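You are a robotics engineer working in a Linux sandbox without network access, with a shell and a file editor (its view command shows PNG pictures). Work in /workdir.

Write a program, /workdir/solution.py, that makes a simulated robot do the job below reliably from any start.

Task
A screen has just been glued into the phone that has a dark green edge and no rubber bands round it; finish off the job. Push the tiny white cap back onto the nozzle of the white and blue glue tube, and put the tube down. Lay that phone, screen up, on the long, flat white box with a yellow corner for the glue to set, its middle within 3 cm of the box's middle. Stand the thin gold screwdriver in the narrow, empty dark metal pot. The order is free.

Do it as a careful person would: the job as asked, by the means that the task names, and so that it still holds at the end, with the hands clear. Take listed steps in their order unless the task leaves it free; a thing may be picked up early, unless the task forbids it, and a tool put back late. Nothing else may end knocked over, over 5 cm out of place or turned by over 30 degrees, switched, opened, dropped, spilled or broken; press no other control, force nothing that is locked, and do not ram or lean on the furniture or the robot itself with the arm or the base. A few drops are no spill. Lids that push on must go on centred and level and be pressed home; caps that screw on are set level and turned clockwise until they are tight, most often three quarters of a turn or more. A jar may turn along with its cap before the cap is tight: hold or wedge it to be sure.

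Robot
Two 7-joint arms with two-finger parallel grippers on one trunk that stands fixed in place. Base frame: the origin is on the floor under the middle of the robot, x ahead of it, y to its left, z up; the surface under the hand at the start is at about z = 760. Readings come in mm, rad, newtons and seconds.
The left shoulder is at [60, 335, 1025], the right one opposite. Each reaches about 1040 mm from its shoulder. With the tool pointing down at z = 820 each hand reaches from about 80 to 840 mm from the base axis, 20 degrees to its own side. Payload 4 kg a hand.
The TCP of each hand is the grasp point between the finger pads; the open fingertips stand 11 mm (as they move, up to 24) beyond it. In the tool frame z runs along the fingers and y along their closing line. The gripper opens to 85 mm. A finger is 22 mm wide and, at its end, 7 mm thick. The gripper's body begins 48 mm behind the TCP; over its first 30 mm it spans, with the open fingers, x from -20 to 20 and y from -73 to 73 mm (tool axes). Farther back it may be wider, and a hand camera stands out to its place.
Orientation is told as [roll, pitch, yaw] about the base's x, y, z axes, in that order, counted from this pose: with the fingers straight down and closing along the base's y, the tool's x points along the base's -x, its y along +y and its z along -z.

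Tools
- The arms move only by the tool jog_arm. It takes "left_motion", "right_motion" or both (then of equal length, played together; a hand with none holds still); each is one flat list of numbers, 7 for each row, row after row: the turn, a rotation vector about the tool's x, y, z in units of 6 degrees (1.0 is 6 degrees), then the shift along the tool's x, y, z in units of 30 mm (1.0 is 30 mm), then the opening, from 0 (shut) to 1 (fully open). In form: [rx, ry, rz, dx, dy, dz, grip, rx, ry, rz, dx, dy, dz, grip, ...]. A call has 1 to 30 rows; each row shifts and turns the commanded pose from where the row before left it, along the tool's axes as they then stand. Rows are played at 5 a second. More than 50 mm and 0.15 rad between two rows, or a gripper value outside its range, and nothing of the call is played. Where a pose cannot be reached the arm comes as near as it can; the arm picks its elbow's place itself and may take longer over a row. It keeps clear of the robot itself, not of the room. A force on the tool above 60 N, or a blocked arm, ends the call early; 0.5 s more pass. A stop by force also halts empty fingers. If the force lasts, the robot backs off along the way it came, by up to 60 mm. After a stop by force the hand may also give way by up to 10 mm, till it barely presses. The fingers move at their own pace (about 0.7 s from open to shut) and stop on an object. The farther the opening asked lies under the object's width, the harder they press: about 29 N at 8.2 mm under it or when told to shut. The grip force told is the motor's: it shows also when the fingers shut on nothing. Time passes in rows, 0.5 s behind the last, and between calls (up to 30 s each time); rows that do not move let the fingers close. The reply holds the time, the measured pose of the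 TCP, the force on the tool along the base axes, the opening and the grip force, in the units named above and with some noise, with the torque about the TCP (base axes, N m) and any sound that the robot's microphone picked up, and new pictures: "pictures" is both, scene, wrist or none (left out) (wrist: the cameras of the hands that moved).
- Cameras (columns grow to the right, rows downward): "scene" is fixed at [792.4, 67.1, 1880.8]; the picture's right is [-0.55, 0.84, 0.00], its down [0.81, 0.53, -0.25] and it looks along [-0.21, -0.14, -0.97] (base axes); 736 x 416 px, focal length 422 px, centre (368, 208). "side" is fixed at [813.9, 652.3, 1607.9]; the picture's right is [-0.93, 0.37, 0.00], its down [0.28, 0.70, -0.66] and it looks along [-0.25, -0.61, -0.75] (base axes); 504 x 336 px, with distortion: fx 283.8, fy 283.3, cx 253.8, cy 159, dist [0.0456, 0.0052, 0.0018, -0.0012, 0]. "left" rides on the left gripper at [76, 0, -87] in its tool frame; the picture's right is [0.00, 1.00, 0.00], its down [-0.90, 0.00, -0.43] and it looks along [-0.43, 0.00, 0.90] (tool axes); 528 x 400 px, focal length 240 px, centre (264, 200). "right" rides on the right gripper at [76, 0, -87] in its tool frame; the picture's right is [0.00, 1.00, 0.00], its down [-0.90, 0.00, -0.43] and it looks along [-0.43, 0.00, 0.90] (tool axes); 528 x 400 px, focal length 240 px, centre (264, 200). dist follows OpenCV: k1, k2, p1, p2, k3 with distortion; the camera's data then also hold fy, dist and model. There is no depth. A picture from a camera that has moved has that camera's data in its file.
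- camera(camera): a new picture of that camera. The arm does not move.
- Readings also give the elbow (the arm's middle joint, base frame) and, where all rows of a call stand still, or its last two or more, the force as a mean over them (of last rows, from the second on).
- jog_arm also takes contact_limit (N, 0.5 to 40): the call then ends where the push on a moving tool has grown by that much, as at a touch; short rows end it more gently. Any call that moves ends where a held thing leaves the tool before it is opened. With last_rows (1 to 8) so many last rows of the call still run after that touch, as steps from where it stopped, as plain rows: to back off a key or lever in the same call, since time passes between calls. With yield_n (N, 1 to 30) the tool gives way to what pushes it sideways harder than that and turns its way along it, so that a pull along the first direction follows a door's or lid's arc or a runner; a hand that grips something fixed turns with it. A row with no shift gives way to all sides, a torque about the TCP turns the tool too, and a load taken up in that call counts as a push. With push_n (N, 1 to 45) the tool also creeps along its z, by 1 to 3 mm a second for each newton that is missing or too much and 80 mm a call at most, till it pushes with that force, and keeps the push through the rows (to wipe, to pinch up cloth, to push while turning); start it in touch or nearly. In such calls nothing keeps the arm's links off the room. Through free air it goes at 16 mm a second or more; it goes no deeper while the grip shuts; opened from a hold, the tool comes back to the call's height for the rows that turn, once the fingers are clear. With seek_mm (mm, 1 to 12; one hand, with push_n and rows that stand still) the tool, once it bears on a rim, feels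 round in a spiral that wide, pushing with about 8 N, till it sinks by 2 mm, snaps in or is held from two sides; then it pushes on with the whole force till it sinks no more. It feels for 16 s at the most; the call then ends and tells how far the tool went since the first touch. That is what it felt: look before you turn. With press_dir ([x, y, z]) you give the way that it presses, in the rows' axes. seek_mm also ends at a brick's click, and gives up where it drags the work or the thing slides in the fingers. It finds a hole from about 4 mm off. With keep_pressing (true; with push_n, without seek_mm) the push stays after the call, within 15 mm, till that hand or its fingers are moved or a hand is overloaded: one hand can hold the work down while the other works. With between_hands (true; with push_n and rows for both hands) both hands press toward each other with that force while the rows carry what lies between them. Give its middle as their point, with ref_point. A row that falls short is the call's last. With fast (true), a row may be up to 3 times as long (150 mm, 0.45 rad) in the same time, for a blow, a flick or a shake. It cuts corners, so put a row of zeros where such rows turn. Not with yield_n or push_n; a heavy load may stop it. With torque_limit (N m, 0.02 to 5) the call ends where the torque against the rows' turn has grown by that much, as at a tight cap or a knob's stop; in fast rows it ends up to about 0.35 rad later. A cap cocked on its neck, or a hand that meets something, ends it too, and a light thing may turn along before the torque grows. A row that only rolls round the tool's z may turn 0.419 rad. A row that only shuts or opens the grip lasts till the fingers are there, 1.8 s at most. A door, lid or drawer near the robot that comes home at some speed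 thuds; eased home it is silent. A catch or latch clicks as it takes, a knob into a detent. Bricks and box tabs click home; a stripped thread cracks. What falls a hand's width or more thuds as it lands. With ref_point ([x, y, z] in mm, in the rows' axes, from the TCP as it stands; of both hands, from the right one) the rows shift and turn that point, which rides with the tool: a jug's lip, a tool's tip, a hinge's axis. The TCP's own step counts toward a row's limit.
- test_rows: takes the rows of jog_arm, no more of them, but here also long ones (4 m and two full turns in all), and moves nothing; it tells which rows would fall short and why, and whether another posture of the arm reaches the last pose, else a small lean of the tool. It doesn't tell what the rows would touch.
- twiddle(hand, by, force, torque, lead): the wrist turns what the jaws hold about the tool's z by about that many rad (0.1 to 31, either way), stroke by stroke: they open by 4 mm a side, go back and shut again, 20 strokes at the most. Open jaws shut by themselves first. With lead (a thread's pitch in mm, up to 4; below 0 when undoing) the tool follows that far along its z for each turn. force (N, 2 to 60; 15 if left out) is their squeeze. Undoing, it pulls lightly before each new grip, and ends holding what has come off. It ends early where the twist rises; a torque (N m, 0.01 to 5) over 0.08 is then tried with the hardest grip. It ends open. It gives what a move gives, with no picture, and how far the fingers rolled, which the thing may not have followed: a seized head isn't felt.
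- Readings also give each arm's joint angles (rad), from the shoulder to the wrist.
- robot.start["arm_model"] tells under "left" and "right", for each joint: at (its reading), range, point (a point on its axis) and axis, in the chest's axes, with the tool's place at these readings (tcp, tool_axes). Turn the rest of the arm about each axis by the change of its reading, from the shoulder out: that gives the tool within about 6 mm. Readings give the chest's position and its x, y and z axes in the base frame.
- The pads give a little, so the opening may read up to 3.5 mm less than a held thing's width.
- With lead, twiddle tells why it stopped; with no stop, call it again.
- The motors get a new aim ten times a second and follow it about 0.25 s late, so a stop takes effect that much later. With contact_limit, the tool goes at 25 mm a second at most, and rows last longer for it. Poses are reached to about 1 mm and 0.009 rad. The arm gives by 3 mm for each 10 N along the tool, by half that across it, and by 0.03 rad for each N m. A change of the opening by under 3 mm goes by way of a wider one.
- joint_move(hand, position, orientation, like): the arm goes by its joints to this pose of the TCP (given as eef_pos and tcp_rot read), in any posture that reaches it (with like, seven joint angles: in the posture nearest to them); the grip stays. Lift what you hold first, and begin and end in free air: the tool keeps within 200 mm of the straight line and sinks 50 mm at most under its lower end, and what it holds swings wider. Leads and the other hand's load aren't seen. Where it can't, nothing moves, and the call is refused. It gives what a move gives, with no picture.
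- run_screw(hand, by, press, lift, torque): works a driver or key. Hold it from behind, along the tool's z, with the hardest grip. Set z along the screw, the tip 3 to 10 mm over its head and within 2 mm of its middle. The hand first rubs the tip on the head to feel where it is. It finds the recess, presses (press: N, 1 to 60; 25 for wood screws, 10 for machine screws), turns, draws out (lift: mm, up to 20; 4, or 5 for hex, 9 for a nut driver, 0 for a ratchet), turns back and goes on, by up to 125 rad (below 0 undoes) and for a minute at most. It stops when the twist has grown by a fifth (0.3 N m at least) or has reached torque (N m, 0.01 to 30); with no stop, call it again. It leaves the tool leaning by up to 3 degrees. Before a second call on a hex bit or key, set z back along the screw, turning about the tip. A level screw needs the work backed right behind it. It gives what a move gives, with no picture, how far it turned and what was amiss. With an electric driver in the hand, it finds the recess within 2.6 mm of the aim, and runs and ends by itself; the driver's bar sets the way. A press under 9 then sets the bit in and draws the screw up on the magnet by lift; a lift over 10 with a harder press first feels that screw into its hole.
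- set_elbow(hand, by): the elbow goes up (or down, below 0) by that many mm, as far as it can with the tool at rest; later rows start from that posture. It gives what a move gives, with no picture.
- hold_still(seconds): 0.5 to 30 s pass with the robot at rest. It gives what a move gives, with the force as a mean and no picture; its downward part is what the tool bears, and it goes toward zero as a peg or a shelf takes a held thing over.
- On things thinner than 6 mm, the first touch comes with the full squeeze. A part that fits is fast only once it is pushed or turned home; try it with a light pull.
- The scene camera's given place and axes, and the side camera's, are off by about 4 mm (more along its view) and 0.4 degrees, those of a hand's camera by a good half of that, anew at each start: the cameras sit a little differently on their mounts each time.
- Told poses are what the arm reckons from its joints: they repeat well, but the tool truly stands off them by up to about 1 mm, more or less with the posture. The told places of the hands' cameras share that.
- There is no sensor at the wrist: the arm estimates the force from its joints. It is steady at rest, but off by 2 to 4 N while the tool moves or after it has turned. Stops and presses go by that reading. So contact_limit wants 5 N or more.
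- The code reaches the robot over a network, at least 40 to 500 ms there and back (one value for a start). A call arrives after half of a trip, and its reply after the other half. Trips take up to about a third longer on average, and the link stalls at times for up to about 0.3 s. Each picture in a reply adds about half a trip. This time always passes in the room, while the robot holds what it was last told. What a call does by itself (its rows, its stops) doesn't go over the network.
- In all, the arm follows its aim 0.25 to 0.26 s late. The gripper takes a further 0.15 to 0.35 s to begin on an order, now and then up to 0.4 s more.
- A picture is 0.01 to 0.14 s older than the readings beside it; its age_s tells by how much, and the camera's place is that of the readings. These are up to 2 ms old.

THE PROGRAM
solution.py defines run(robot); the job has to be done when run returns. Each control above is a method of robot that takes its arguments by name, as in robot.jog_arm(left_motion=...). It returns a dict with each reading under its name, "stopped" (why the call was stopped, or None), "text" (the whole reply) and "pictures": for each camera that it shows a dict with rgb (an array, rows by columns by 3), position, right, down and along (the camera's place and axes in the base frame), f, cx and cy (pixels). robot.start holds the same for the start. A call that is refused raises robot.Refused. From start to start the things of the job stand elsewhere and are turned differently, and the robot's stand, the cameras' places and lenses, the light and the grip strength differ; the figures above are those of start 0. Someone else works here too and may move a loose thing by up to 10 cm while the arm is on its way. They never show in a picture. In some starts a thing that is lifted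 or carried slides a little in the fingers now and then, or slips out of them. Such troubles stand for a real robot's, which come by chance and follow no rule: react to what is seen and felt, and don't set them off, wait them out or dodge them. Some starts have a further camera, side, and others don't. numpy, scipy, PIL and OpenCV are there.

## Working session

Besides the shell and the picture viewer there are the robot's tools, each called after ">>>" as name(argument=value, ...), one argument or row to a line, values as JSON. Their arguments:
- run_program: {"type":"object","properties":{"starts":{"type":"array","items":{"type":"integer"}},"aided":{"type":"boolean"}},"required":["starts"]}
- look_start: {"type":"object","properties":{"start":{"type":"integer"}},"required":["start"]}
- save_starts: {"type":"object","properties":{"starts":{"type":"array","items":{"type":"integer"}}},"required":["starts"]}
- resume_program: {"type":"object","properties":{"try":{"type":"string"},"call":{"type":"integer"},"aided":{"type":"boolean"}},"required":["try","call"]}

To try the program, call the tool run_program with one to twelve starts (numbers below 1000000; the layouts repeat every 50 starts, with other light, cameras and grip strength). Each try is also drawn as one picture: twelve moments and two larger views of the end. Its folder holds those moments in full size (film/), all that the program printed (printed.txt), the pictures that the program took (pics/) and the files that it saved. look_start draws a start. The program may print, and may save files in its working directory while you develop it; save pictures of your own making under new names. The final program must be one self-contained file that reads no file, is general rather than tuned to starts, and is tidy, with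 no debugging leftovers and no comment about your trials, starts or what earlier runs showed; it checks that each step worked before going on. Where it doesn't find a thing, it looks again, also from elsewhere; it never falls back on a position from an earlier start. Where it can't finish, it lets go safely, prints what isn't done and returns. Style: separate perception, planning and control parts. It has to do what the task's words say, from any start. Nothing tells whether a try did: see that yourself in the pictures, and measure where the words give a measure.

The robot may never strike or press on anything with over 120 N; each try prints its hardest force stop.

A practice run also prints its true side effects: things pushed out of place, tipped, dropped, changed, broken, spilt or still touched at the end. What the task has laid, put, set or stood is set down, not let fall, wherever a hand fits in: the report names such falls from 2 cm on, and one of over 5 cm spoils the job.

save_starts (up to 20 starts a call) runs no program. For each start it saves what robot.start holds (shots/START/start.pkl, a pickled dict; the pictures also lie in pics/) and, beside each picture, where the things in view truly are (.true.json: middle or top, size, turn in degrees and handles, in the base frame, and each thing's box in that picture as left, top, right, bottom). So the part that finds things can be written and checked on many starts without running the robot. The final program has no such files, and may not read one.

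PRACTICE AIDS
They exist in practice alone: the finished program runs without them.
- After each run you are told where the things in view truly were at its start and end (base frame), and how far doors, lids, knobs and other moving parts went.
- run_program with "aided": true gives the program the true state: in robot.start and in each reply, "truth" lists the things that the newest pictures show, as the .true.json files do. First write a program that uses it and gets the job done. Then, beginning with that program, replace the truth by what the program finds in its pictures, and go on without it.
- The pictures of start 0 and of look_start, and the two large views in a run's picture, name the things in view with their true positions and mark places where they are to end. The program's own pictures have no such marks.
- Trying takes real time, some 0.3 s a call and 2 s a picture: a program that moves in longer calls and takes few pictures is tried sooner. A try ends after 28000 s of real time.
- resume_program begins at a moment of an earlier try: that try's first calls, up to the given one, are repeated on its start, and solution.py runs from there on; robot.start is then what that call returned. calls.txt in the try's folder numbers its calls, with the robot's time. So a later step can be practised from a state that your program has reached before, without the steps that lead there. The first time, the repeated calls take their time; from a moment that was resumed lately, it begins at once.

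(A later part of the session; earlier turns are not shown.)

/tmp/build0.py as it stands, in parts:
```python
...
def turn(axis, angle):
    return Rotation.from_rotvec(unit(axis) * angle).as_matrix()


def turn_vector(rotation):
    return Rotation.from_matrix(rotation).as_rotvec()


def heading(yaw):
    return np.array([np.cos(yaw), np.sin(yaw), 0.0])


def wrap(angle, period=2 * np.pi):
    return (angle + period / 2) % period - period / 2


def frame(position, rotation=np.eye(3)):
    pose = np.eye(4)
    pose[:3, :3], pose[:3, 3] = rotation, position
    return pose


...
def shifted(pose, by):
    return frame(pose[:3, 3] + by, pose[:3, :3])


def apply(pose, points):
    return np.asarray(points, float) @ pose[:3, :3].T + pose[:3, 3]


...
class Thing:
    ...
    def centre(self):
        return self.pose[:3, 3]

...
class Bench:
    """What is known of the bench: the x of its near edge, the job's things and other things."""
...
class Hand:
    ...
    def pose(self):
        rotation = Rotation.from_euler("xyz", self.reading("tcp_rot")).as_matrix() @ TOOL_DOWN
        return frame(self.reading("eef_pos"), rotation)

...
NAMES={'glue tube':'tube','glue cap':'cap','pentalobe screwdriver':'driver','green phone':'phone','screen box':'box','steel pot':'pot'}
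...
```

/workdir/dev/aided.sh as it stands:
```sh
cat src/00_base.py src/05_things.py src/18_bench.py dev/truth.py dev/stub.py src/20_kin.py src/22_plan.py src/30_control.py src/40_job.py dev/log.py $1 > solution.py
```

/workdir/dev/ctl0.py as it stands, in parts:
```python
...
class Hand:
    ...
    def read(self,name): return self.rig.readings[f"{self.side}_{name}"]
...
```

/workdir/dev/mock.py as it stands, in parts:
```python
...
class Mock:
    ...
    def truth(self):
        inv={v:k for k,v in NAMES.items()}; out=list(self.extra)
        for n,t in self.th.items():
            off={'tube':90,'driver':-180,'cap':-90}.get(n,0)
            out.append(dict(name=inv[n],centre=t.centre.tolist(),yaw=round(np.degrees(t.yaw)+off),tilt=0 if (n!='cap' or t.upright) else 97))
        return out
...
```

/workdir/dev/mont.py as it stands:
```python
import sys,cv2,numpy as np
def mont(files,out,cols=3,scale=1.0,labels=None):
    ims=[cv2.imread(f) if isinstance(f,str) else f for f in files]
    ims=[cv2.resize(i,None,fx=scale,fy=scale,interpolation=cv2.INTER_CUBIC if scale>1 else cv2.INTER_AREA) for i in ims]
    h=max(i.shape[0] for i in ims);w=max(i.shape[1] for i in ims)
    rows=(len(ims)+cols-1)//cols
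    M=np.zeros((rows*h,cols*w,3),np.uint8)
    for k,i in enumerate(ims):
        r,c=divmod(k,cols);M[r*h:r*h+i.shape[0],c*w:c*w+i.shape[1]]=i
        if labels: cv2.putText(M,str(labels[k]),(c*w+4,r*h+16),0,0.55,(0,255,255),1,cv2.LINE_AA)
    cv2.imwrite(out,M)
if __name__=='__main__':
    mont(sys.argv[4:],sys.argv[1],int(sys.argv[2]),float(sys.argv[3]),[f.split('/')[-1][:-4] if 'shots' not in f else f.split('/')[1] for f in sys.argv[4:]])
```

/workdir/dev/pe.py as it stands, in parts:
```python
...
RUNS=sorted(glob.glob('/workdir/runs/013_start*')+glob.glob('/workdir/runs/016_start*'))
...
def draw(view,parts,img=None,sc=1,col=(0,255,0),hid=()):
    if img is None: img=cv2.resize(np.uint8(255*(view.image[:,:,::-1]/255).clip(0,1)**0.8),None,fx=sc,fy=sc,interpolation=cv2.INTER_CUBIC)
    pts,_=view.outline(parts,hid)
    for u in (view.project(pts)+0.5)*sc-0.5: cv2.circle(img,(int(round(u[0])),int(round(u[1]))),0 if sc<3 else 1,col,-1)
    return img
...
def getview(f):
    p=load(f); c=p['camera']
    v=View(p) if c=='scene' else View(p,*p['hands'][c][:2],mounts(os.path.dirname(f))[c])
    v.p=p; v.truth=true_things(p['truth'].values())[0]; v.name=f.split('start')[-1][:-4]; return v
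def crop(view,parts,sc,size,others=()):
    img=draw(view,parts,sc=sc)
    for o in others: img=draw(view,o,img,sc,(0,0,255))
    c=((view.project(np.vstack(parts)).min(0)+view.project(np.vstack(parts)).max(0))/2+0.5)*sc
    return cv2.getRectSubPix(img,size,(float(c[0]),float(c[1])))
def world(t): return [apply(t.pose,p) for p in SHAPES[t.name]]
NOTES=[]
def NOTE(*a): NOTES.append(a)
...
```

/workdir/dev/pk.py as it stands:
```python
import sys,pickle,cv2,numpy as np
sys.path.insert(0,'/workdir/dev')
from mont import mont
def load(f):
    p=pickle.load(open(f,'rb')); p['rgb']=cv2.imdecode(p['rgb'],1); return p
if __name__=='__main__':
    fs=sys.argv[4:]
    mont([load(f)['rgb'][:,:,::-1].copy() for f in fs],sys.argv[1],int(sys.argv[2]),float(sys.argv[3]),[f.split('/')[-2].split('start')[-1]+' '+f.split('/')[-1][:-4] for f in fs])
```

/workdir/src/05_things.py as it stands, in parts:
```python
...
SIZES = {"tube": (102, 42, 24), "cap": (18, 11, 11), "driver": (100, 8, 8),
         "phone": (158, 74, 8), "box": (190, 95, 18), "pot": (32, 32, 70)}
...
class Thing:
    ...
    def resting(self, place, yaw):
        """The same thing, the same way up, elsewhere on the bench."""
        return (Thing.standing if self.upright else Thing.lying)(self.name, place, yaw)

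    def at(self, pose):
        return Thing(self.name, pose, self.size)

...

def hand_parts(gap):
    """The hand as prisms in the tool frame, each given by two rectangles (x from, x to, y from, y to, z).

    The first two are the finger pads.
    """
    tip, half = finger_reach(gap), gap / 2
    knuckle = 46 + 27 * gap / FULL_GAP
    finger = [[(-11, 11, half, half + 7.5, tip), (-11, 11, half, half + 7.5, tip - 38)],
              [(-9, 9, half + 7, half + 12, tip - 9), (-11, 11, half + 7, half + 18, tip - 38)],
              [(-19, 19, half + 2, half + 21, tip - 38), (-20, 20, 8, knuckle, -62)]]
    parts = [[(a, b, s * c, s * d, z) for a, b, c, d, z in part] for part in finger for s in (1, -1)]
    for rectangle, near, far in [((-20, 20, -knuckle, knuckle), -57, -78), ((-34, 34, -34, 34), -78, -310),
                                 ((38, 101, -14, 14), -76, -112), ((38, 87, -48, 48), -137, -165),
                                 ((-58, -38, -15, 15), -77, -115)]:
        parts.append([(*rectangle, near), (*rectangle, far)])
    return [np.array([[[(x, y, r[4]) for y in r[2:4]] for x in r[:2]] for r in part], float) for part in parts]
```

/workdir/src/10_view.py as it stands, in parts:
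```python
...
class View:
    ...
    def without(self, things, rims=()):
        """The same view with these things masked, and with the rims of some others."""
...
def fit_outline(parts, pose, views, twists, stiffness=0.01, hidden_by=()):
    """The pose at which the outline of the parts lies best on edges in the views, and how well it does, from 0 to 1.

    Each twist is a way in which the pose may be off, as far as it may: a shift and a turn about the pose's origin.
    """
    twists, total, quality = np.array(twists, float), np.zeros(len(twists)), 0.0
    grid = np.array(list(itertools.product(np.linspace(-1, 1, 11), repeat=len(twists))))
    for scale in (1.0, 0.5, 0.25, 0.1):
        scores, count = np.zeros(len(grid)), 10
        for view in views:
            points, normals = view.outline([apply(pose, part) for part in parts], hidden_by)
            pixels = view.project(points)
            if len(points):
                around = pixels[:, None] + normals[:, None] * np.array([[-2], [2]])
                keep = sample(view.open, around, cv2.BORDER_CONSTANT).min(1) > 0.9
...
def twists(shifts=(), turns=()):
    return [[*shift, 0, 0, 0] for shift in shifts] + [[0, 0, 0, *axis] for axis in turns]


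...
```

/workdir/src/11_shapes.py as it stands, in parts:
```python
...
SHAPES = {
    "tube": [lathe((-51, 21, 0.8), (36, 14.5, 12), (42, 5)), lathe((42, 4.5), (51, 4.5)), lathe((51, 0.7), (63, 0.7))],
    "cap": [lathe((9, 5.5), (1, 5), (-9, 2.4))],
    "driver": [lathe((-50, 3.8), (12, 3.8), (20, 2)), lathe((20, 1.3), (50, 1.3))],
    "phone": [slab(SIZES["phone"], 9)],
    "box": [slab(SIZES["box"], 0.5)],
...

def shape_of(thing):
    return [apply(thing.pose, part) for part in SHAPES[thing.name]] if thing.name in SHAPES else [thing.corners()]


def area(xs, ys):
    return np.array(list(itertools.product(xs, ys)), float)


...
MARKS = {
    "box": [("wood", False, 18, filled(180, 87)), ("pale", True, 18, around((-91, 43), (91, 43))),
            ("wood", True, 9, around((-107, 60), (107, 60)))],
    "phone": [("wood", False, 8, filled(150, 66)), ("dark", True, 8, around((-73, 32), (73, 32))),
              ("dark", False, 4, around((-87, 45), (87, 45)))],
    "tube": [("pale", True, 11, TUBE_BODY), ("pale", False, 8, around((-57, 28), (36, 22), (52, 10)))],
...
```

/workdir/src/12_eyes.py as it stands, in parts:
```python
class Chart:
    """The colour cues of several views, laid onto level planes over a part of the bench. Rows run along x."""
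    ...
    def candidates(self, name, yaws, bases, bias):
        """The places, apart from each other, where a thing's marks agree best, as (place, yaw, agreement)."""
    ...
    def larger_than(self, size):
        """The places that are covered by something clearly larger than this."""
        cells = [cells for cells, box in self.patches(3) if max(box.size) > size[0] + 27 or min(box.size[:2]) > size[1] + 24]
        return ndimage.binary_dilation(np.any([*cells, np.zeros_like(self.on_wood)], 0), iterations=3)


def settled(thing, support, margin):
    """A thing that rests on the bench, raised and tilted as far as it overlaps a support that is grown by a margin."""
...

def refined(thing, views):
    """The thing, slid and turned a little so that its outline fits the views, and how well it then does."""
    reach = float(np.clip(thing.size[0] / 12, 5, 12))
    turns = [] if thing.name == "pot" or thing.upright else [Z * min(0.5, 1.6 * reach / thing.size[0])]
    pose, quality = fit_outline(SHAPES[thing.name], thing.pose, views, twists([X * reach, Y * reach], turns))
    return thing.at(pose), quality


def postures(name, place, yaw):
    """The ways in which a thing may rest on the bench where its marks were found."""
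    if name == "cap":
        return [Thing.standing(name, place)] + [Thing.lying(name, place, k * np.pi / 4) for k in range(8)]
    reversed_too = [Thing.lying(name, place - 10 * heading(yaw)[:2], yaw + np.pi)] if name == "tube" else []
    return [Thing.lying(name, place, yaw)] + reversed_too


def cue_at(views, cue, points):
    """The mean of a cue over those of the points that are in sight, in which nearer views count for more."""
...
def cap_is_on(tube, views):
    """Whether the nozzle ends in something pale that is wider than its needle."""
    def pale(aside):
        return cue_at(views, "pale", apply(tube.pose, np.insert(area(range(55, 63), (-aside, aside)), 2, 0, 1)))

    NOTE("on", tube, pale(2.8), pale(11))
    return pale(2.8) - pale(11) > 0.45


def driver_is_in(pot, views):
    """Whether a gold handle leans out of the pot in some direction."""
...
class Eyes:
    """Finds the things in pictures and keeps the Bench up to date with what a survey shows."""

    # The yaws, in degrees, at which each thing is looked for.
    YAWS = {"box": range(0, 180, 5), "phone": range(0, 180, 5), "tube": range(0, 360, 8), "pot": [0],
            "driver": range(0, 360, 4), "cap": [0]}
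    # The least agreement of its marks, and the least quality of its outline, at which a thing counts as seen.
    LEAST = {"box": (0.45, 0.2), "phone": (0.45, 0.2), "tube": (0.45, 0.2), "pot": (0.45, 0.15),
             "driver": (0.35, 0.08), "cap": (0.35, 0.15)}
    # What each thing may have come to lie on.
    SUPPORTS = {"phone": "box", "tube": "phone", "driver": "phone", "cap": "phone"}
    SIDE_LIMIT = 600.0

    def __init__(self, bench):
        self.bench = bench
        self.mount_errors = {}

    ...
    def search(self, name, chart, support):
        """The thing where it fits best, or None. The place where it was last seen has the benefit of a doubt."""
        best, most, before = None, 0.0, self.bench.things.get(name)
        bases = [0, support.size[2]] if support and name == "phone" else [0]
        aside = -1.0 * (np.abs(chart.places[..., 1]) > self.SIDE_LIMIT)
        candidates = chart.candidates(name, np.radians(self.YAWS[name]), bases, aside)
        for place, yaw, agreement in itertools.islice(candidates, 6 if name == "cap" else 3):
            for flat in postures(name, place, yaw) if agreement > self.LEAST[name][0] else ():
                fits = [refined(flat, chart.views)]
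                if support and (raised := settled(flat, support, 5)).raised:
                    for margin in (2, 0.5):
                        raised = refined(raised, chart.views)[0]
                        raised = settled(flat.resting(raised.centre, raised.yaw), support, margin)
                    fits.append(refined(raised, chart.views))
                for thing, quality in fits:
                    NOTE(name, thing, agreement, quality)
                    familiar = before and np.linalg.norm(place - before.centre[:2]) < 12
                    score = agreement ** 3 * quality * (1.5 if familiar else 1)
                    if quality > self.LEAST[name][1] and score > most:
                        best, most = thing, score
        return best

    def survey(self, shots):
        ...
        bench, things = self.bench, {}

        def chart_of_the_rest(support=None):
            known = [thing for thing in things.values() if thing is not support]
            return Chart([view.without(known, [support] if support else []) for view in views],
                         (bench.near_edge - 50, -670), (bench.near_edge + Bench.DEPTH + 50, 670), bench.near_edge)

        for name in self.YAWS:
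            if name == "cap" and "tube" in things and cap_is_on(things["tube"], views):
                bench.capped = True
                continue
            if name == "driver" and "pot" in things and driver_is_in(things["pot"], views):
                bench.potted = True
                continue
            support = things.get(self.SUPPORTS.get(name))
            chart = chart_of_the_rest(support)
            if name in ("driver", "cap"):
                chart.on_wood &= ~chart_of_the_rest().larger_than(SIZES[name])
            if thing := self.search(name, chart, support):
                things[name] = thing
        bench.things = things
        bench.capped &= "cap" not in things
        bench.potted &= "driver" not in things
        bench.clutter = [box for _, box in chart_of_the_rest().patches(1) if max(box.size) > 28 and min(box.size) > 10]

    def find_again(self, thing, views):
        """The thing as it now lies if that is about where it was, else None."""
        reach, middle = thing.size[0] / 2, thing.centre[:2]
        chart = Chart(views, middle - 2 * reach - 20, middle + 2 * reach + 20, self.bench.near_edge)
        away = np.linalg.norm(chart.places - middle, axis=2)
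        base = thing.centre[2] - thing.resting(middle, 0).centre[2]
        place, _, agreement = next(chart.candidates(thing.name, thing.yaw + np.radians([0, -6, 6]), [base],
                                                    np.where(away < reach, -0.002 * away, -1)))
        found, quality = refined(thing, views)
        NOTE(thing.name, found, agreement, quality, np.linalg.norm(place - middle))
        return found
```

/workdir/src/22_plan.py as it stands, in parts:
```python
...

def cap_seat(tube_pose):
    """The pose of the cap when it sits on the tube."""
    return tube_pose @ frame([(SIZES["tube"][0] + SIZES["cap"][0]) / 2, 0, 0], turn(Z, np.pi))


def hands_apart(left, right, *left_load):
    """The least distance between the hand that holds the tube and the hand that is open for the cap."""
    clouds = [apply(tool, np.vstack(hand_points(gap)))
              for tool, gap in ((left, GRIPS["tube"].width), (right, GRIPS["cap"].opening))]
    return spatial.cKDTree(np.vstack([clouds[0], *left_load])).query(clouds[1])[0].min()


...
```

```bash
cd /workdir; python3 - <<'E'
f='src/12_eyes.py'; s=open(f).read()
s=s.replace('''            if name == "cap" and "tube" in things and cap_is_on(things["tube"], views):
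                bench.capped = True
                continue
            if name == "driver" and "pot" in things and driver_is_in(things["pot"], views):
                bench.potted = True
                continue
''','''            if {"cap": bench.capped, "driver": bench.potted}.get(name):
                continue
''')
s=s.replace('''                things[name] = thing
        bench.things = things
        bench.capped &= "cap" not in things
        bench.potted &= "driver" not in things
''','''                things[name] = thing
                if name == "tube":
                    bench.capped = cap_is_on(thing, views)
        bench.things = things
''')
s=s.replace("area(range(55, 63), (-aside, aside))","area(range(55, 62), (-aside, aside))").replace("pale(2.8)","pale(3.5)").replace("pale(11) > 0.45","pale(11) > 0.4")
s=s.replace('''                fits = [refined(flat, chart.views)]
                if support and (raised := settled(flat, support, 5)).raised:
                    for margin in (2, 0.5):
                        raised = refined(raised, chart.views)[0]
                        raised = settled(flat.resting(raised.centre, raised.yaw), support, margin)
                    fits.append(refined(raised, chart.views))
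                for thing, quality in fits:
''','''                for thing, quality in resting_fits(flat, support, chart.views):
''')
s=s.replace('''def postures(''','''def resting_fits(flat, support, views):
    """Yields the refined thing as it would lie on the bench, and as it would lie on or against a support."""
    fit = refined(flat, views)
    if not (support and settled(fit[0], support, -2.5).raised):
        yield fit
    if support and (raised := settled(flat, support, 5)).raised:
        for margin in (2, 0.5):
            raised = refined(raised, views)[0]
            raised = settled(flat.resting(raised.centre, raised.yaw), support, margin)
        yield refined(raised, views)


def postures(''')
s=s.replace('"driver": (0.35, 0.08), "cap": (0.35, 0.15)','"driver": (0.48, 0.1), "cap": (0.65, 0.17)').replace("np.zeros_like(self.on_wood)], 0), iterations=3)","np.zeros_like(self.on_wood)], 0))")
s=s.replace('''            known = [thing for thing in things.values() if thing is not support]
''','''            known = [thing for thing in things.values() if thing is not support]
            if bench.capped and "tube" in things:
                known.append(Thing("cap", cap_seat(things["tube"].pose), SIZES["cap"]))
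''')
open(f,'w').write(s)
f='src/22_plan.py'; s=open(f).read()
a=s.index('def cap_seat('); b=s.index('def hands_apart(')
seat=s[a:b]; s=s[:a]+s[b:]; open(f,'w').write(s)
f='src/05_things.py'; s=open(f).read()
s=s.replace('def hand_parts(',seat+'def hand_parts('); open(f,'w').write(s)
E
cat > dev/tc.py <<'E'
"""close-up test: tc.py names"""
exec(open('/workdir/dev/pe.py').read())
np.set_printoptions(precision=2,suppress=True,linewidth=200); rng=np.random.default_rng(0)
for name in sys.argv[1].split(','):
    rows=[];N=[];FA=[]
    for r in RUNS:
        for f in sorted(glob.glob(f'{r}/*_check{name}_*.pkl')):
            v=getview(f); t=v.truth[name]; b=Bench(v.p['near_edge']-8); eyes=Eyes(b)
            if name not in v.p['bench'] or np.linalg.norm(v.p['bench'][name][:3,3]-t.centre)>8 or (name=='cap' and not t.upright): continue
            ld=v.p['hands'][v.p['camera']][2]
            if ld: v=v.without([Thing(ld[0],v.tool@ld[1],SIZES[ld[0]])])
            def test(sh,dy):
                g=t.at(frame(t.centre+sh,turn(Z,dy)@t.pose[:3,:3])); NOTES.clear(); eyes.find_again(g,[v]); return NOTES[-1]
            _,fd,a,q,aw=test([*rng.normal(0,2,2),0],rng.normal(0,0.025))
            d=fd.centre-t.centre; rows.append([d@heading(t.yaw),d@heading(t.yaw+np.pi/2),np.degrees(wrap(fd.yaw-t.yaw)),a,q,aw]); N.append(v.name[:6])
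            for sh in (heading(t.yaw)*35*rng.choice([-1,1]),heading(rng.uniform(0,7))*75): FA.append(test(sh,0)[2:])
    R=np.array(rows); N=np.array(N); FA=np.array(FA)
    print(name,len(R),'err mean',R[:,:3].mean(0),'sd',R[:,:3].std(0))
    for k,lab,sg in((0,'along',-1),(1,'across',-1),(2,'yaw',-1),(3,'agree',1),(4,'qual',1),(5,'away',-1)):
        o=np.argsort(sg*np.abs(R[:,k]))[:4]; print('  ',lab,R[o,k],N[o],'med',np.median(R[:,k]).round(2))
    ok=FA[:,2]<12; print('   moved but near:',ok.sum(),'of',len(FA),sorted(FA[ok].round(2).tolist(),key=lambda x:-x[0]*x[1])[:5])
E
export OMP_NUM_THREADS=1 OPENBLAS_NUM_THREADS=1; python3 dev/tc.py tube,cap,pot > /tmp/o0 & python3 dev/tc.py driver,phone,box > /tmp/o1; wait; cat /tmp/o0 /tmp/o1
```

```text
tube 84 err mean [-0.61 -0.11  0.2 ] sd [0.82 0.56 0.76]
   along [-2.41 -2.37 -2.08 -1.83] ['27/021' '27/020' '27/061' '9/007_'] med -0.69
   across [-1.55 -1.35 -1.33  1.29] ['27/060' '27/061' '22/009' '23/137'] med -0.07
   yaw [-1.56 -1.52 -1.49 -1.45] ['27/072' '27/071' '27/021' '23/042'] med 0.51
   agree [0.77 0.8  0.8  0.83] ['23/019' '23/042' '23/041' '23/136'] med 0.93
   qual [0.33 0.34 0.35 0.35] ['10/041' '18/010' '17/010' '20/010'] med 0.4
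   away [8.94 7.21 6.32 6.32] ['16/010' '23/096' '12/009' '27/030'] med 2.83
   moved but near: 0 of 168 []
cap 50 err mean [0.7  0.02 0.13] sd [0.41 0.96 1.5 ]
   along [1.34 1.3  1.25 1.24] ['10/024' '19/012' '11/010' '5/010_'] med 0.83
   across [-6.1   1.04  0.91  0.91] ['9/009_' '20/011' '10/011' '10/024'] med 0.15
   yaw [-3.59  3.03  2.86  2.79] ['8/009_' '15/010' '4/009_' '27/010'] med 0.14
   agree [0.95 0.96 0.97 0.97] ['21/010' '17/012' '9/009_' '20/012'] med 0.98
   qual [0.05 0.16 0.16 0.18] ['9/009_' '17/012' '20/012' '21/010'] med 0.25
   away [6.32 6.   4.   4.  ] ['21/010' '9/009_' '20/012' '17/012'] med 0.0
   moved but near: 97 of 100 [[0.35, 0.1, 8.94], [0.36, 0.07, 8.94], [0.08, 0.19, 6.0], [0.55, 0.02, 5.66], [0.36, 0.02, 7.21]]
pot 72 err mean [0.47 0.17 0.12] sd [3.2  3.27 1.21]
   along [ 8.63 -8.62 -8.11 -7.75] ['11/022' '11/020' '23/060' '7/022_'] med 0.84
   across [-8.99 -6.21  6.13 -6.12] ['9/022_' '16/022' '16/020' '14/092'] med 1.02
   yaw [ 3.03 -2.67  2.65 -2.59] ['9/022_' '34/020' '7/018_' '2/018_'] med -0.03
   agree [0. 0. 0. 0.] ['11/018' '11/020' '14/088' '15/016'] med 0.41
   qual [0.14 0.15 0.18 0.18] ['5/018_' '20/020' '20/022' '5/020_'] med 0.31
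   away [73.54 73.54 73.54 73.54] ['19/020' '27/043' '10/030' '4/016_'] med 7.63
   moved but near: 54 of 144 [[0.69, 0.21, 10.0], [0.73, 0.19, 7.21], [0.57, 0.09, 4.47], [0.32, 0.12, 11.31], [0.34, 0.1, 8.25]]
driver 78 err mean [-1.58  0.04  0.07] sd [2.37 0.96 0.69]
   along [-7.67 -6.74 -5.44 -5.21] ['19/018' '22/016' '19/019' '7/014_'] med -1.79
   across [ 3.1   3.02 -2.2   2.15] ['18/016' '18/017' '21/016' '13/016'] med -0.05
   yaw [ 2.    1.69  1.49 -1.45] ['15/014' '5/016_' '34/016' '19/016'] med -0.02
   agree [0.49 0.49 0.52 0.53] ['13/019' '7/017_' '34/015' '12/018'] med 0.78
   qual [0.19 0.19 0.19 0.2 ] ['9/014_' '9/015_' '22/016' '21/014'] med 0.27
   away [10.    8.94  8.25  7.21] ['5/015_' '18/017' '17/016' '24/017'] med 2.83
   moved but near: 19 of 156 [[0.44, 0.27, 11.66], [0.28, 0.25, 2.0], [0.3, 0.21, 10.0], [0.2, 0.26, 7.21], [0.14, 0.19, 4.0]]
phone 63 err mean [-0.03  0.33  0.1 ] sd [1.54 1.56 0.45]
   along [ 4.04  3.99 -3.69 -3.68] ['12/035' '12/036' '5/031_' '5/032_'] med 0.01
   across [ 4.94 -3.43 -3.33  3.12] ['16/034' '12/027' '12/036' '15/030'] med -0.11
   yaw [ 2.2  -1.39 -1.07  0.94] ['16/033' '14/069' '14/068' '4/023_'] med 0.13
   agree [0.77 0.77 0.79 0.8 ] ['14/059' '9/024_' '14/060' '22/024'] med 0.9
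   qual [0.27 0.29 0.29 0.3 ] ['16/033' '16/034' '12/027' '14/060'] med 0.38
   away [8.   8.   8.   7.21] ['34/024' '6/039_' '7/024_' '16/025'] med 2.83
   moved but near: 3 of 126 [[0.85, 0.3, 4.47], [0.85, 0.3, 2.83], [0.71, 0.28, 6.0]]
box 22 err mean [-0.11 -0.04  0.14] sd [3.67 1.33 0.67]
   along [11.97 -8.14 -7.68  2.86] ['23/094' '17/027' '5/034_' '21/034'] med -0.14
   across [-3.99 -2.65  1.84 -1.49] ['9/027_' '11/027' '15/032' '7/027_'] med 0.22
   yaw [2.74 0.69 0.62 0.57] ['9/027_' '18/027' '15/032' '24/034'] med 0.08
   agree [0.03 0.05 0.09 0.09] ['5/034_' '13/037' '2/034_' '10/039'] med 0.17
   qual [0.13 0.23 0.29 0.3 ] ['9/027_' '5/034_' '13/037' '27/059'] med 0.38
   away [22.   17.2   7.21  6.32] ['24/034' '4/025_' '18/027' '8/047_'] med 4.24
   moved but near: 17 of 44 [[0.24, 0.29, 4.47], [0.24, 0.24, 4.47], [0.22, 0.25, 6.32], [0.23, 0.22, 2.0], [0.14, 0.2, 8.25]]
```

```bash
cd /workdir; cat > /tmp/v8.py <<'E'
exec(open('/workdir/dev/pe.py').read())
ims=[];L=[]
for a in sys.argv[3:]:
    s,n=a.split('/'); f=[f for r in RUNS if r.endswith(f'start{s}') for f in glob.glob(f'{r}/{n}*.pkl')][0]
    v=getview(f); nm=[k for k in SIZES if k in os.path.basename(f)][0]; t=v.truth[nm]
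    ims.append(draw(v,world(t),sc=1)); L.append(v.name[:6])
mont(ims,'/tmp/a.png',int(sys.argv[1]),float(sys.argv[2]),L)
E
python3 /tmp/v8.py 4 0.9 5/018 20/020 11/020 11/022 9/022 16/020 9/027 5/034 19/018 22/016 7/014 18/016
```

```text
(no output)
```

View /tmp/a.png

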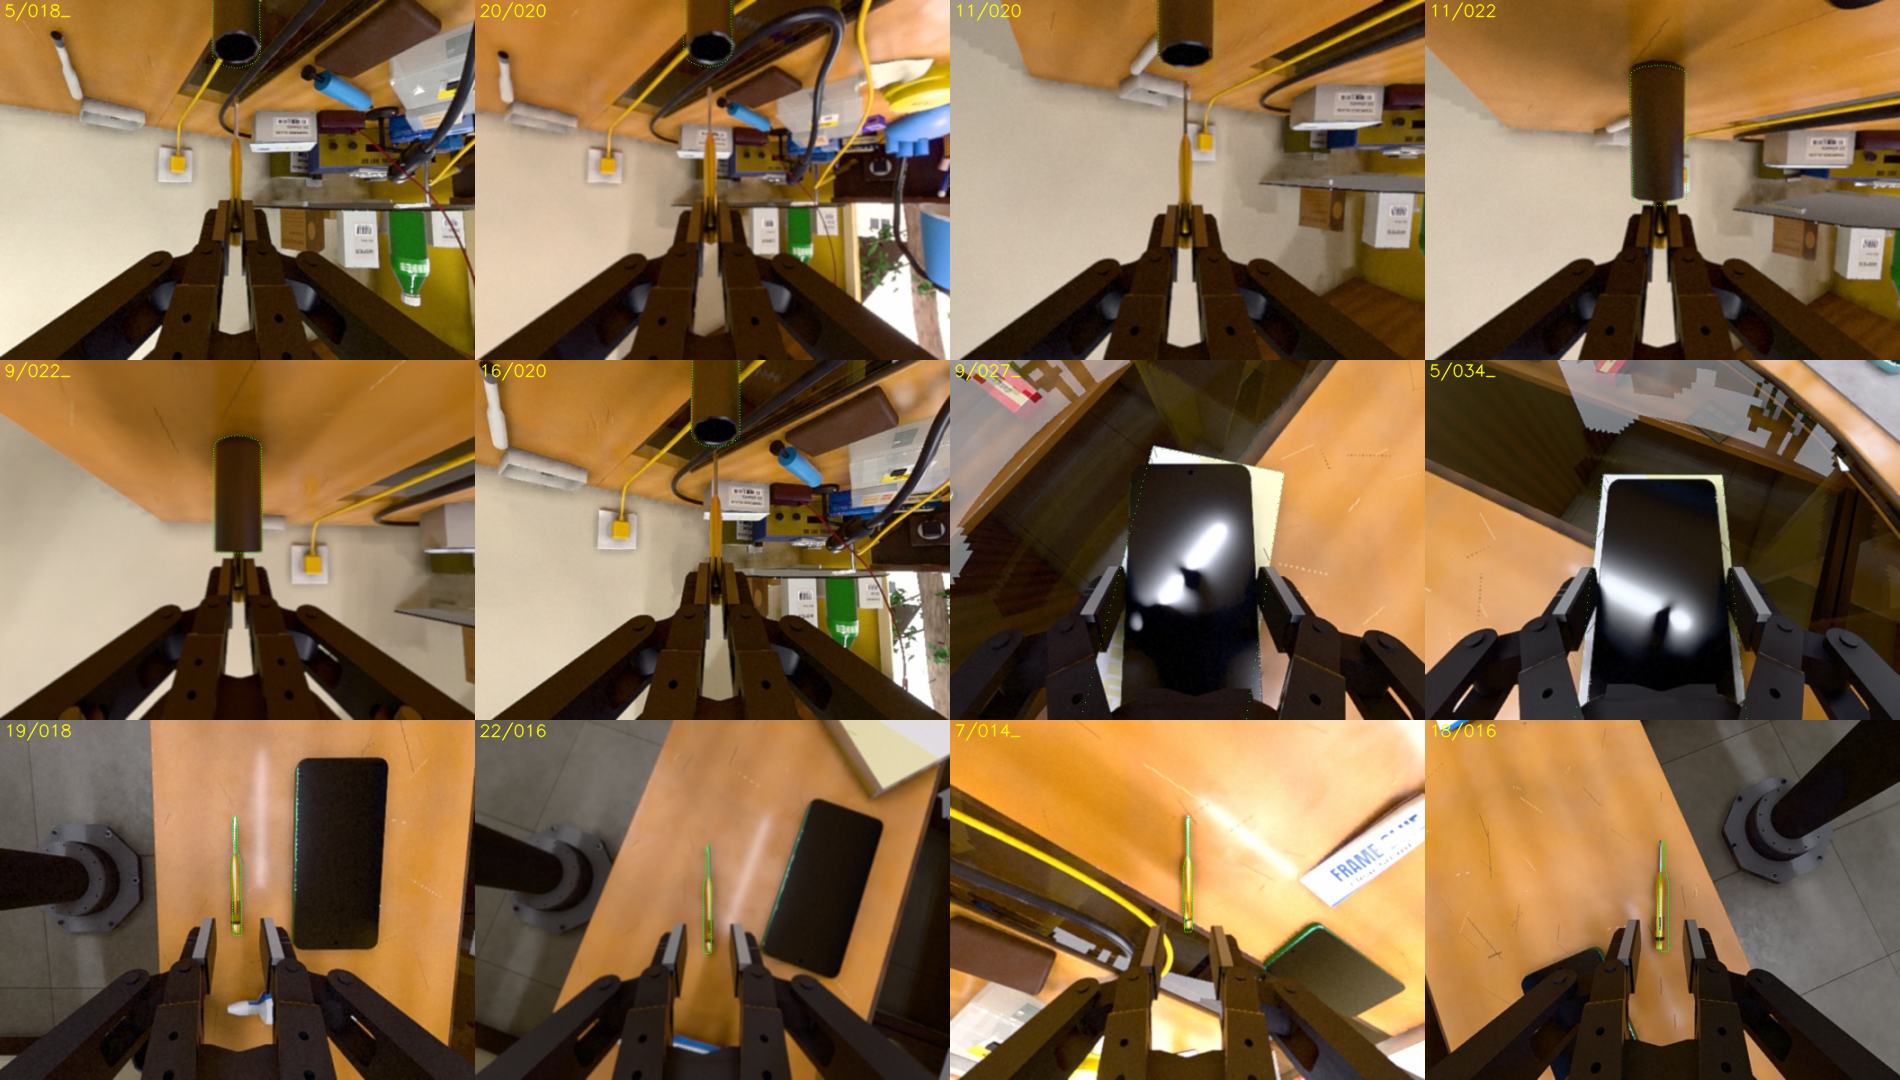

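```bash
cd /workdir; python3 - <<'E'
f='src/12_eyes.py'; s=open(f).read()
a=s.index('def refined('); b=s.index('def resting_fits(')
s=s[:a]+'''def refined(thing, views):
    """The thing, slid and turned a little so that its outline fits the views, and how well it then does."""
    along, across, swing = LEEWAYS[thing.name]
    ahead = heading(thing.yaw)
    ways = twists([ahead * along, np.cross(Z, ahead) * across], [Z * swing] if swing and not thing.upright else [])
    pose, quality = fit_outline(SHAPES[thing.name], thing.pose, views, ways)
    return thing.at(pose), quality


'''+s[b:]
s=s[:s.index('    def find_again(')]+'''    def find_again(self, thing, views):
        """The thing as it now lies if that is about where it was, else None."""
        reach, middle = thing.size[0] / 2, thing.centre[:2]
        chart = Chart(views, middle - 2 * reach - 20, middle + 2 * reach + 20, self.bench.near_edge)
        away = np.linalg.norm(chart.places - middle, axis=2)
        base = thing.centre[2] - thing.resting(middle, 0).centre[2]
        place, _, agreement = next(chart.candidates(thing.name, thing.yaw + np.radians([0, -4, 4]), [base],
                                                    np.where(away < reach, -0.002 * away, -1)))
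        found, quality = refined(thing.at(shifted(thing.pose, [*place - middle, 0])), views)
        NOTE(thing.name, found, agreement, quality, np.linalg.norm(place - middle))
        return found


def is_still_there(thing, views):
    """Whether the pot or the box, of which little is in sight, shows where it was."""
    cue, _, height, points = MARKS[thing.name][1]
    points = np.insert(points, 2, height - thing.size[2] / 2, 1)
    if thing.name == "pot":
        points = np.vstack([points + Z * up for up in (0, 12, 24, 32)])
    NOTE(thing.name, thing, cue_at(views, cue, apply(thing.pose, points)), refined(thing, views)[1], 0)


def find_held(thing, tool, views):
    """A held thing as it now sits in the fingers, between which it may have slid and turned."""
    x, y, z = tool[:3, :3].T
    pivot = frame(apply(tool, [0, 0, 15]), thing.pose[:3, :3])
    offset = np.linalg.inv(pivot) @ thing.pose
    ways = twists([5 * x, 5 * z, 2 * y], [0.08 * y] + ([0.08 * z] if thing.name == "tube" else []))
    pose, quality = fit_outline([apply(offset, part) for part in SHAPES[thing.name]], pivot, views, ways)
    NOTE(thing.name, thing, quality)
    return thing.at(pose @ offset)
'''
open(f,'w').write(s)
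f='src/11_shapes.py'; s=open(f).read()
s=s.replace('''

def shape_of(''','''# How far the outline of each thing is slid along and across it, and turned, when it is fitted to pictures.
LEEWAYS = {"tube": (8, 8, 0.13), "cap": (4, 4, 0.45), "driver": (2, 5, 0.08),
           "phone": (12, 12, 0.12), "box": (12, 12, 0.1), "pot": (5, 5, 0)}


def shape_of(''')
open(f,'w').write(s)
f='src/10_view.py'; s=open(f).read()
s=s.replace("np.linspace(-1, 1, 11), repeat=len(twists))","np.linspace(-1, 1, 11 if len(twists) < 4 else 7), repeat=len(twists))"); open(f,'w').write(s)
f='dev/tc.py'; s=open(f).read()
s=s.replace("eyes.find_again(g,[v])","(is_still_there if name in('pot','box') else eyes.find_again)(g,[v])").replace("rng.normal(0,2,2)","rng.normal(0,1.5,2)").replace("heading(t.yaw)*35*","heading(t.yaw)*50*")
s=s.replace("[:5])","[:8])"); open(f,'w').write(s)
E
cat > dev/th.py <<'E'
"""held test: th.py names"""
exec(open('/workdir/dev/pe.py').read())
np.set_printoptions(precision=1,suppress=True,linewidth=200)
for name in sys.argv[1].split(','):
    rows=[];N=[];ims=[]
    for r in RUNS[12:]:
        for f in sorted(glob.glob(f'{r}/*_regard_load{name}_*.pkl')):
            v=getview(f); ld=v.p['hands'][v.p['camera']][2]; t=Thing(name,v.tool@ld[1],SIZES[name]); R=v.tool[:3,:3]
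            tc=np.array([x for x in v.p['truth'].values() if NAMES.get(x['name'])==name][0]['centre'])
            t0=time.time(); fd=find_held(t,v.tool,[v]); q=NOTES[-1][2]
            rows.append([*(t.centre-tc)@R,*(fd.centre-tc)@R,*np.degrees(turn_vector(fd.pose[:3,:3]@t.pose[:3,:3].T))@R,q*100,time.time()-t0]); N.append(v.name[:6])
            sc={'cap':5,'tube':1.6,'driver':2,'phone':1}[name]
            ims.append(crop(v,world(fd),sc,(230,400) if name!='cap' else (230,260),[world(t)]))
    for n,r in zip(N,rows): print(n,np.array(r))
    mont(ims[:16],f'/tmp/h_{name}.png',8,1,N)
E
export OMP_NUM_THREADS=1 OPENBLAS_NUM_THREADS=1; python3 dev/tc.py cap,pot,driver,box > /tmp/o0 & python3 dev/th.py cap,tube,driver,phone > /tmp/o1; wait; cat /tmp/o0 /tmp/o1
```

```text
cap 50 err mean [0.43 0.22 0.14] sd [1.66 0.52 1.41]
   along [-10.81   1.32   1.3    1.28] ['21/010' '10/024' '19/012' '5/010_'] med 0.72
   across [2.59 0.98 0.94 0.89] ['21/010' '20/011' '10/024' '20/012'] med 0.16
   yaw [ 2.87  2.81 -2.77 -2.72] ['5/010_' '27/009' '19/012' '16/011'] med 0.1
   agree [0.95 0.96 0.97 0.97] ['21/010' '17/012' '19/012' '4/010_'] med 0.98
   qual [0.08 0.16 0.17 0.18] ['21/010' '17/012' '20/012' '21/009'] med 0.25
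   away [6.32 6.   4.47 2.83] ['17/012' '21/010' '4/010_' '20/011'] med 0.0
   moved but near: 100 of 100 [[0.64, 0.04, 8.94], [0.21, 0.12, 8.25], [0.38, 0.04, 8.25], [0.53, 0.02, 8.25], [0.3, 0.03, 8.49], [0.22, 0.03, 8.94], [0.22, 0.03, 8.25], [0.16, 0.03, 8.0]]
pot 72 err mean [ 0.   -0.11  0.06] sd [1.47 1.64 1.49]
   along [-5.32  4.82  2.68  2.64] ['27/047' '19/024' '13/024' '8/038_'] med -0.03
   across [-4.4   4.21 -3.34  2.93] ['21/020' '23/060' '19/024' '5/020_'] med -0.04
   yaw [-3.59  3.36  3.03  2.86] ['19/020' '15/018' '12/020' '17/018'] med 0.03
   agree [0.91 0.95 0.95 0.96] ['8/038_' '7/018_' '10/030' '20/020'] med 1.0
   qual [0.17 0.17 0.18 0.18] ['5/018_' '20/022' '16/018' '5/020_'] med 0.32
   away [0. 0. 0. 0.] ['11/018' '11/020' '11/022' '14/088'] med 0.0
   moved but near: 144 of 144 [[1.0, 0.34, 0.0], [1.0, 0.29, 0.0], [1.0, 0.22, 0.0], [0.96, 0.18, 0.0], [0.9, 0.14, 0.0], [0.84, 0.15, 0.0], [0.94, 0.13, 0.0], [1.0, 0.12, 0.0]]
driver 78 err mean [-0.01 -0.01  0.11] sd [2.17 0.97 0.71]
   along [12.58  5.22  4.01 -3.86] ['7/015_' '5/015_' '9/014_' '11/015'] med -0.32
   across [ 3.17  3.04  2.21 -2.11] ['18/016' '18/017' '13/016' '21/016'] med -0.11
   yaw [2.14 1.85 1.56 1.44] ['5/017_' '15/014' '34/016' '14/016'] med -0.02
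   agree [0.63 0.64 0.65 0.66] ['13/017' '7/015_' '34/015' '11/015'] med 0.79
   qual [0.18 0.19 0.19 0.2 ] ['9/014_' '22/016' '9/015_' '21/014'] med 0.28
   away [11.31  6.32  4.47  4.47] ['7/015_' '9/015_' '9/014_' '17/016'] med 2.0
   moved but near: 7 of 156 [[0.05, 0.25, 10.0], [0.26, 0.02, 6.32], [0.08, 0.02, 8.0], [0.11, 0.01, 4.47], [0.02, 0.02, 4.47], [0.01, 0.01, 4.47], [0.01, 0.01, 0.0]]
box 22 err mean [ 0.    0.37 -0.58] sd [1.3  1.3  1.72]
   along [ 2.81  2.1  -1.74 -1.69] ['19/038' '9/027_' '4/025_' '21/034'] med -0.05
   across [3.53 2.32 1.91 1.79] ['6/042_' '20/029' '9/027_' '5/034_'] med 0.08
   yaw [-3.81 -3.65  3.56 -2.5 ] ['20/029' '13/037' '5/034_' '24/034'] med -0.72
   agree [0.14 0.71 0.77 0.77] ['5/034_' '20/029' '9/027_' '2/034_'] med 0.94
   qual [0.04 0.19 0.24 0.27] ['2/034_' '13/037' '5/034_' '9/027_'] med 0.37
   away [0. 0. 0. 0.] ['11/027' '15/032' '21/034' '23/094'] med 0.0
   moved but near: 44 of 44 [[1.0, 0.28, 0.0], [1.0, 0.21, 0.0], [0.61, 0.34, 0.0], [0.6, 0.34, 0.0], [0.33, 0.38, 0.0], [0.34, 0.3, 0.0], [0.38, 0.24, 0.0], [0.55, 0.14, 0.0]]
10/013 [ 0.1 -0.1 -0.  -1.3 -0.1  2.8  0.  -4.2 -0.  33.5  0. ]
10/025 [ 0.3 -0.7 -0.2 -1.4 -0.7  4.   0.  -2.8  0.  34.6  0. ]
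12/013 [-0.5  0.1  0.1 -0.4 -0.2  2.5  0.  -3.5  0.  31.1  0. ]
13/013 [ 0.6 -0.4  0.3 -0.1 -0.   3.1  0.  -3.3  0.  31.3  0. ]
16/013 [-0.  -0.5 -0.6 -0.3 -1.   1.8 -0.  -2.1  0.  35.2  0. ]
17/013 [-0.5 -0.2 -0.1 -1.3 -0.3  0.9 -0.  -1.8 -0.  41.6  0. ]
18/013 [ 0.3 -0.4  0.1 -0.5 -0.   3.1 -0.  -3.1  0.  35.9  0. ]
19/013 [-0.1  0.1 -0.1 -0.5  0.1  2.9  0.  -2.6  0.  35.   0. ]
2/013_ [-0.1 -0.4  0.1 -0.7 -0.9  2.1  0.  -2.3  0.  36.1  0. ]
20/013 [ 0.6 -0.3  0.3 -0.3 -0.3  3.5 -0.  -2.8 -0.  32.1  0. ]
20/015 [ 0.3 -0.7  0.4 -1.1 -0.4  3.4  0.  -2.2 -0.  31.7  0. ]
22/013 [ 0.2  0.2 -0.2 -0.7 -0.2  3.2 -0.  -4.3  0.  30.6  0. ]
24/013 [ 0.6  0.3 -0.  -0.2 -0.5  3.1  0.  -3.6  0.  34.   0. ]
6/013_ [-0.   0.7  0.1 -0.7  0.6  2.9 -0.  -3.3  0.  34.1  0. ]
10/026 [-0.4 -0.5  0.   1.3 -1.5 -0.1  0.   3.1 -0.4 39.9  0.1]
12/014 [-0.3 -0.9  0.3  1.4 -1.   0.3  0.   3.  -0.8 35.3  0.1]
13/014 [-1.3 -0.4 -0.3 -0.2 -1.9 -1.2  0.   3.  -0.4 35.4  0.1]
16/014 [-0.6 -0.9  0.6 -1.7  0.3 -1.1  0.   2.8 -0.2 37.5  0.1]
17/014 [-0.8 -0.4 -0.2 -1.  -2.3  0.2  0.   3.6 -0.4 34.6  0.1]
18/014 [-1.9  0.6 -0.3 -1.8 -0.2 -1.7  0.   3.  -0.4 43.4  0.1]
19/014 [-0.7  0.2 -0.1  2.2  1.1 -0.6  0.   2.8 -0.  35.2  0.1]
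2/014_ [-0.6 -0.2 -0.2 -0.5 -0.7 -0.6 -0.   1.6  0.2 36.   0.1]
20/014 [-0.1 -0.5 -0.4 -0.5 -0.1 -1.2 -0.   2.2  0.2 41.2  0.1]
20/016 [-1.3 -1.  -4.5 -1.  -0.3 -1.1 -0.   0.8  2.1 38.5  0.1]
22/014 [ 1.3 -0.4 -1.2 -0.3 -1.7 -0.4  0.   3.   0.9 41.4  0.1]
24/014 [-0.6 -0.3  0.5 -1.7 -0.2 -0.7 -0.   2.8 -0.5 41.9  0.1]
6/014_ [ 0.1 -0.9 -0.2 -0.7 -0.  -0.2 -0.   1.6  1.1 35.7  0.1]
10/031 [-1.   0.7  0.2 -0.4 -0.1  4.3  0.  -1.3  0.  20.7  0. ]
10/033 [-0.3  1.1 -0.5  0.2  0.2  3.8  0.  -1.4  0.  19.8  0. ]
12/021 [-0.  -0.6  0.1  1.6 -0.8  2.8  0.   0.4  0.  18.2  0. ]
12/023 [ 0.5 -0.5  0.   0.  -0.8  4.4 -0.  -1.5 -0.  18.5  0. ]
13/021 [ 0.2 -0.6 -0.8 -0.2 -0.   3.7 -0.  -1.5 -0.  22.8  0. ]
13/023 [ 0.8 -0.5 -0.5  0.2  0.2  3.6  0.  -1.6  0.  21.7  0. ]
16/019 [-0.5  0.3 -2.   0.3  0.2  2.7 -0.  -1.  -0.  20.4  0. ]
16/021 [ 0.1 -0.  -1.7  3.4 -0.4  0.3  0.   1.   0.  19.1  0. ]
17/019 [-0.2 -0.6  0.3  0.3  1.2  2.7  0.   0.1  0.  22.4  0. ]
17/021 [ 0.6  0.1 -0.2  0.8  1.7  2.6  0.  -0.5  0.  22.   0. ]
18/019 [-1.3  1.7 -0.8 -1.9  0.5  2.2  0.  -1.9  0.  22.1  0. ]
18/021 [-1.2  1.  -0.9 -1.   0.1 -0.  -0.   1.2 -0.  22.4  0. ]
19/021 [-0.3 -0.2 -0.   0.5 -1.4  0.  -0.  -0.5 -0.  29.3  0. ]
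19/023 [-0.1 -0.4  0.4  1.4 -1.3  4.2  0.  -2.   0.  30.1  0. ]
2/019_ [ 0.7  0.4 -0.3  0.5  0.6  2.2  0.  -0.2  0.  20.2  0. ]
2/021_ [-0.5  0.2  0.2 -0.6  0.6  2.8  0.  -0.8  0.  18.2  0. ]
20/021 [-1.   0.8 -0.5  1.2  1.5  3.1  0.   0.2  0.  18.5  0. ]
20/023 [-1.1  0.1 -1.  -0.4  0.9 -0.1  0.   0.5  0.  18.   0. ]
22/019 [ 1.  -0.2 -0.8  0.8  0.7  3.9 -0.  -2.2 -0.  19.1  0. ]
22/021 [ 1.1 -0.3 -0.5  0.7  0.4  4.1 -0.  -2.  -0.  19.8  0. ]
24/019 [ 1.  -0.4 -0.1  1.3  0.5  3.5  0.  -1.   0.  20.7  0. ]
24/021 [ 0.6 -0.6 -0.   1.9  0.6  3.  -0.  -0.9 -0.  20.8  0. ]
6/019_ [-0.8  0.3 -2.2 -0.4  0.3 -2.2  0.   0.2  0.  19.2  0. ]
6/021_ [-0.6 -0.  -2.1  0.1  0.1  3.5 -0.  -1.3 -0.  21.1  0. ]
10/038 [ 2.9  0.  -6.3 -1.1  1.5 -4.  -0.  -1.   0.  39.1  0. ]
12/037 [ 0.9 -0.1  0.6 -0.5  0.8  4.9 -0.  -0.6  0.  51.1  0. ]
13/036 [ 0.9  0.2  0.1 -1.  -0.9  2.2 -0.  -0.1  0.  52.5  0. ]
17/026 [-0.2 -0.5 -0.  -2.7 -1.3  3.9  0.  -0.8 -0.  51.2  0. ]
18/026 [ 0.9  0.1 -2.7  1.2  0.6  0.5  0.  -0.4 -0.  59.6  0. ]
19/037 [ 0.1 -0.7  0.1 -1.   0.7  2.8  0.  -0.5 -0.  60.7  0. ]
2/033_ [ 3.3 -0.7 -3.1 -1.6 -0.3  3.1 -0.  -0.7  0.  57.8  0. ]
20/028 [-0.4 -0.2  0.7 -1.5  0.1  3.1 -0.  -0.4 -0.  48.6  0. ]
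22/026 [-1.   0.2  0.3 -1.7 -0.2  4.2  0.  -0.8 -0.  59.9  0. ]
24/033 [-0.5  0.2 -0.4  0.8  0.9  3.6 -0.  -1.1  0.  56.   0. ]
6/041_ [ 0.8  0.9  0.2 -0.5  0.3  2.7  0.  -0.4 -0.  51.4  0. ]
```

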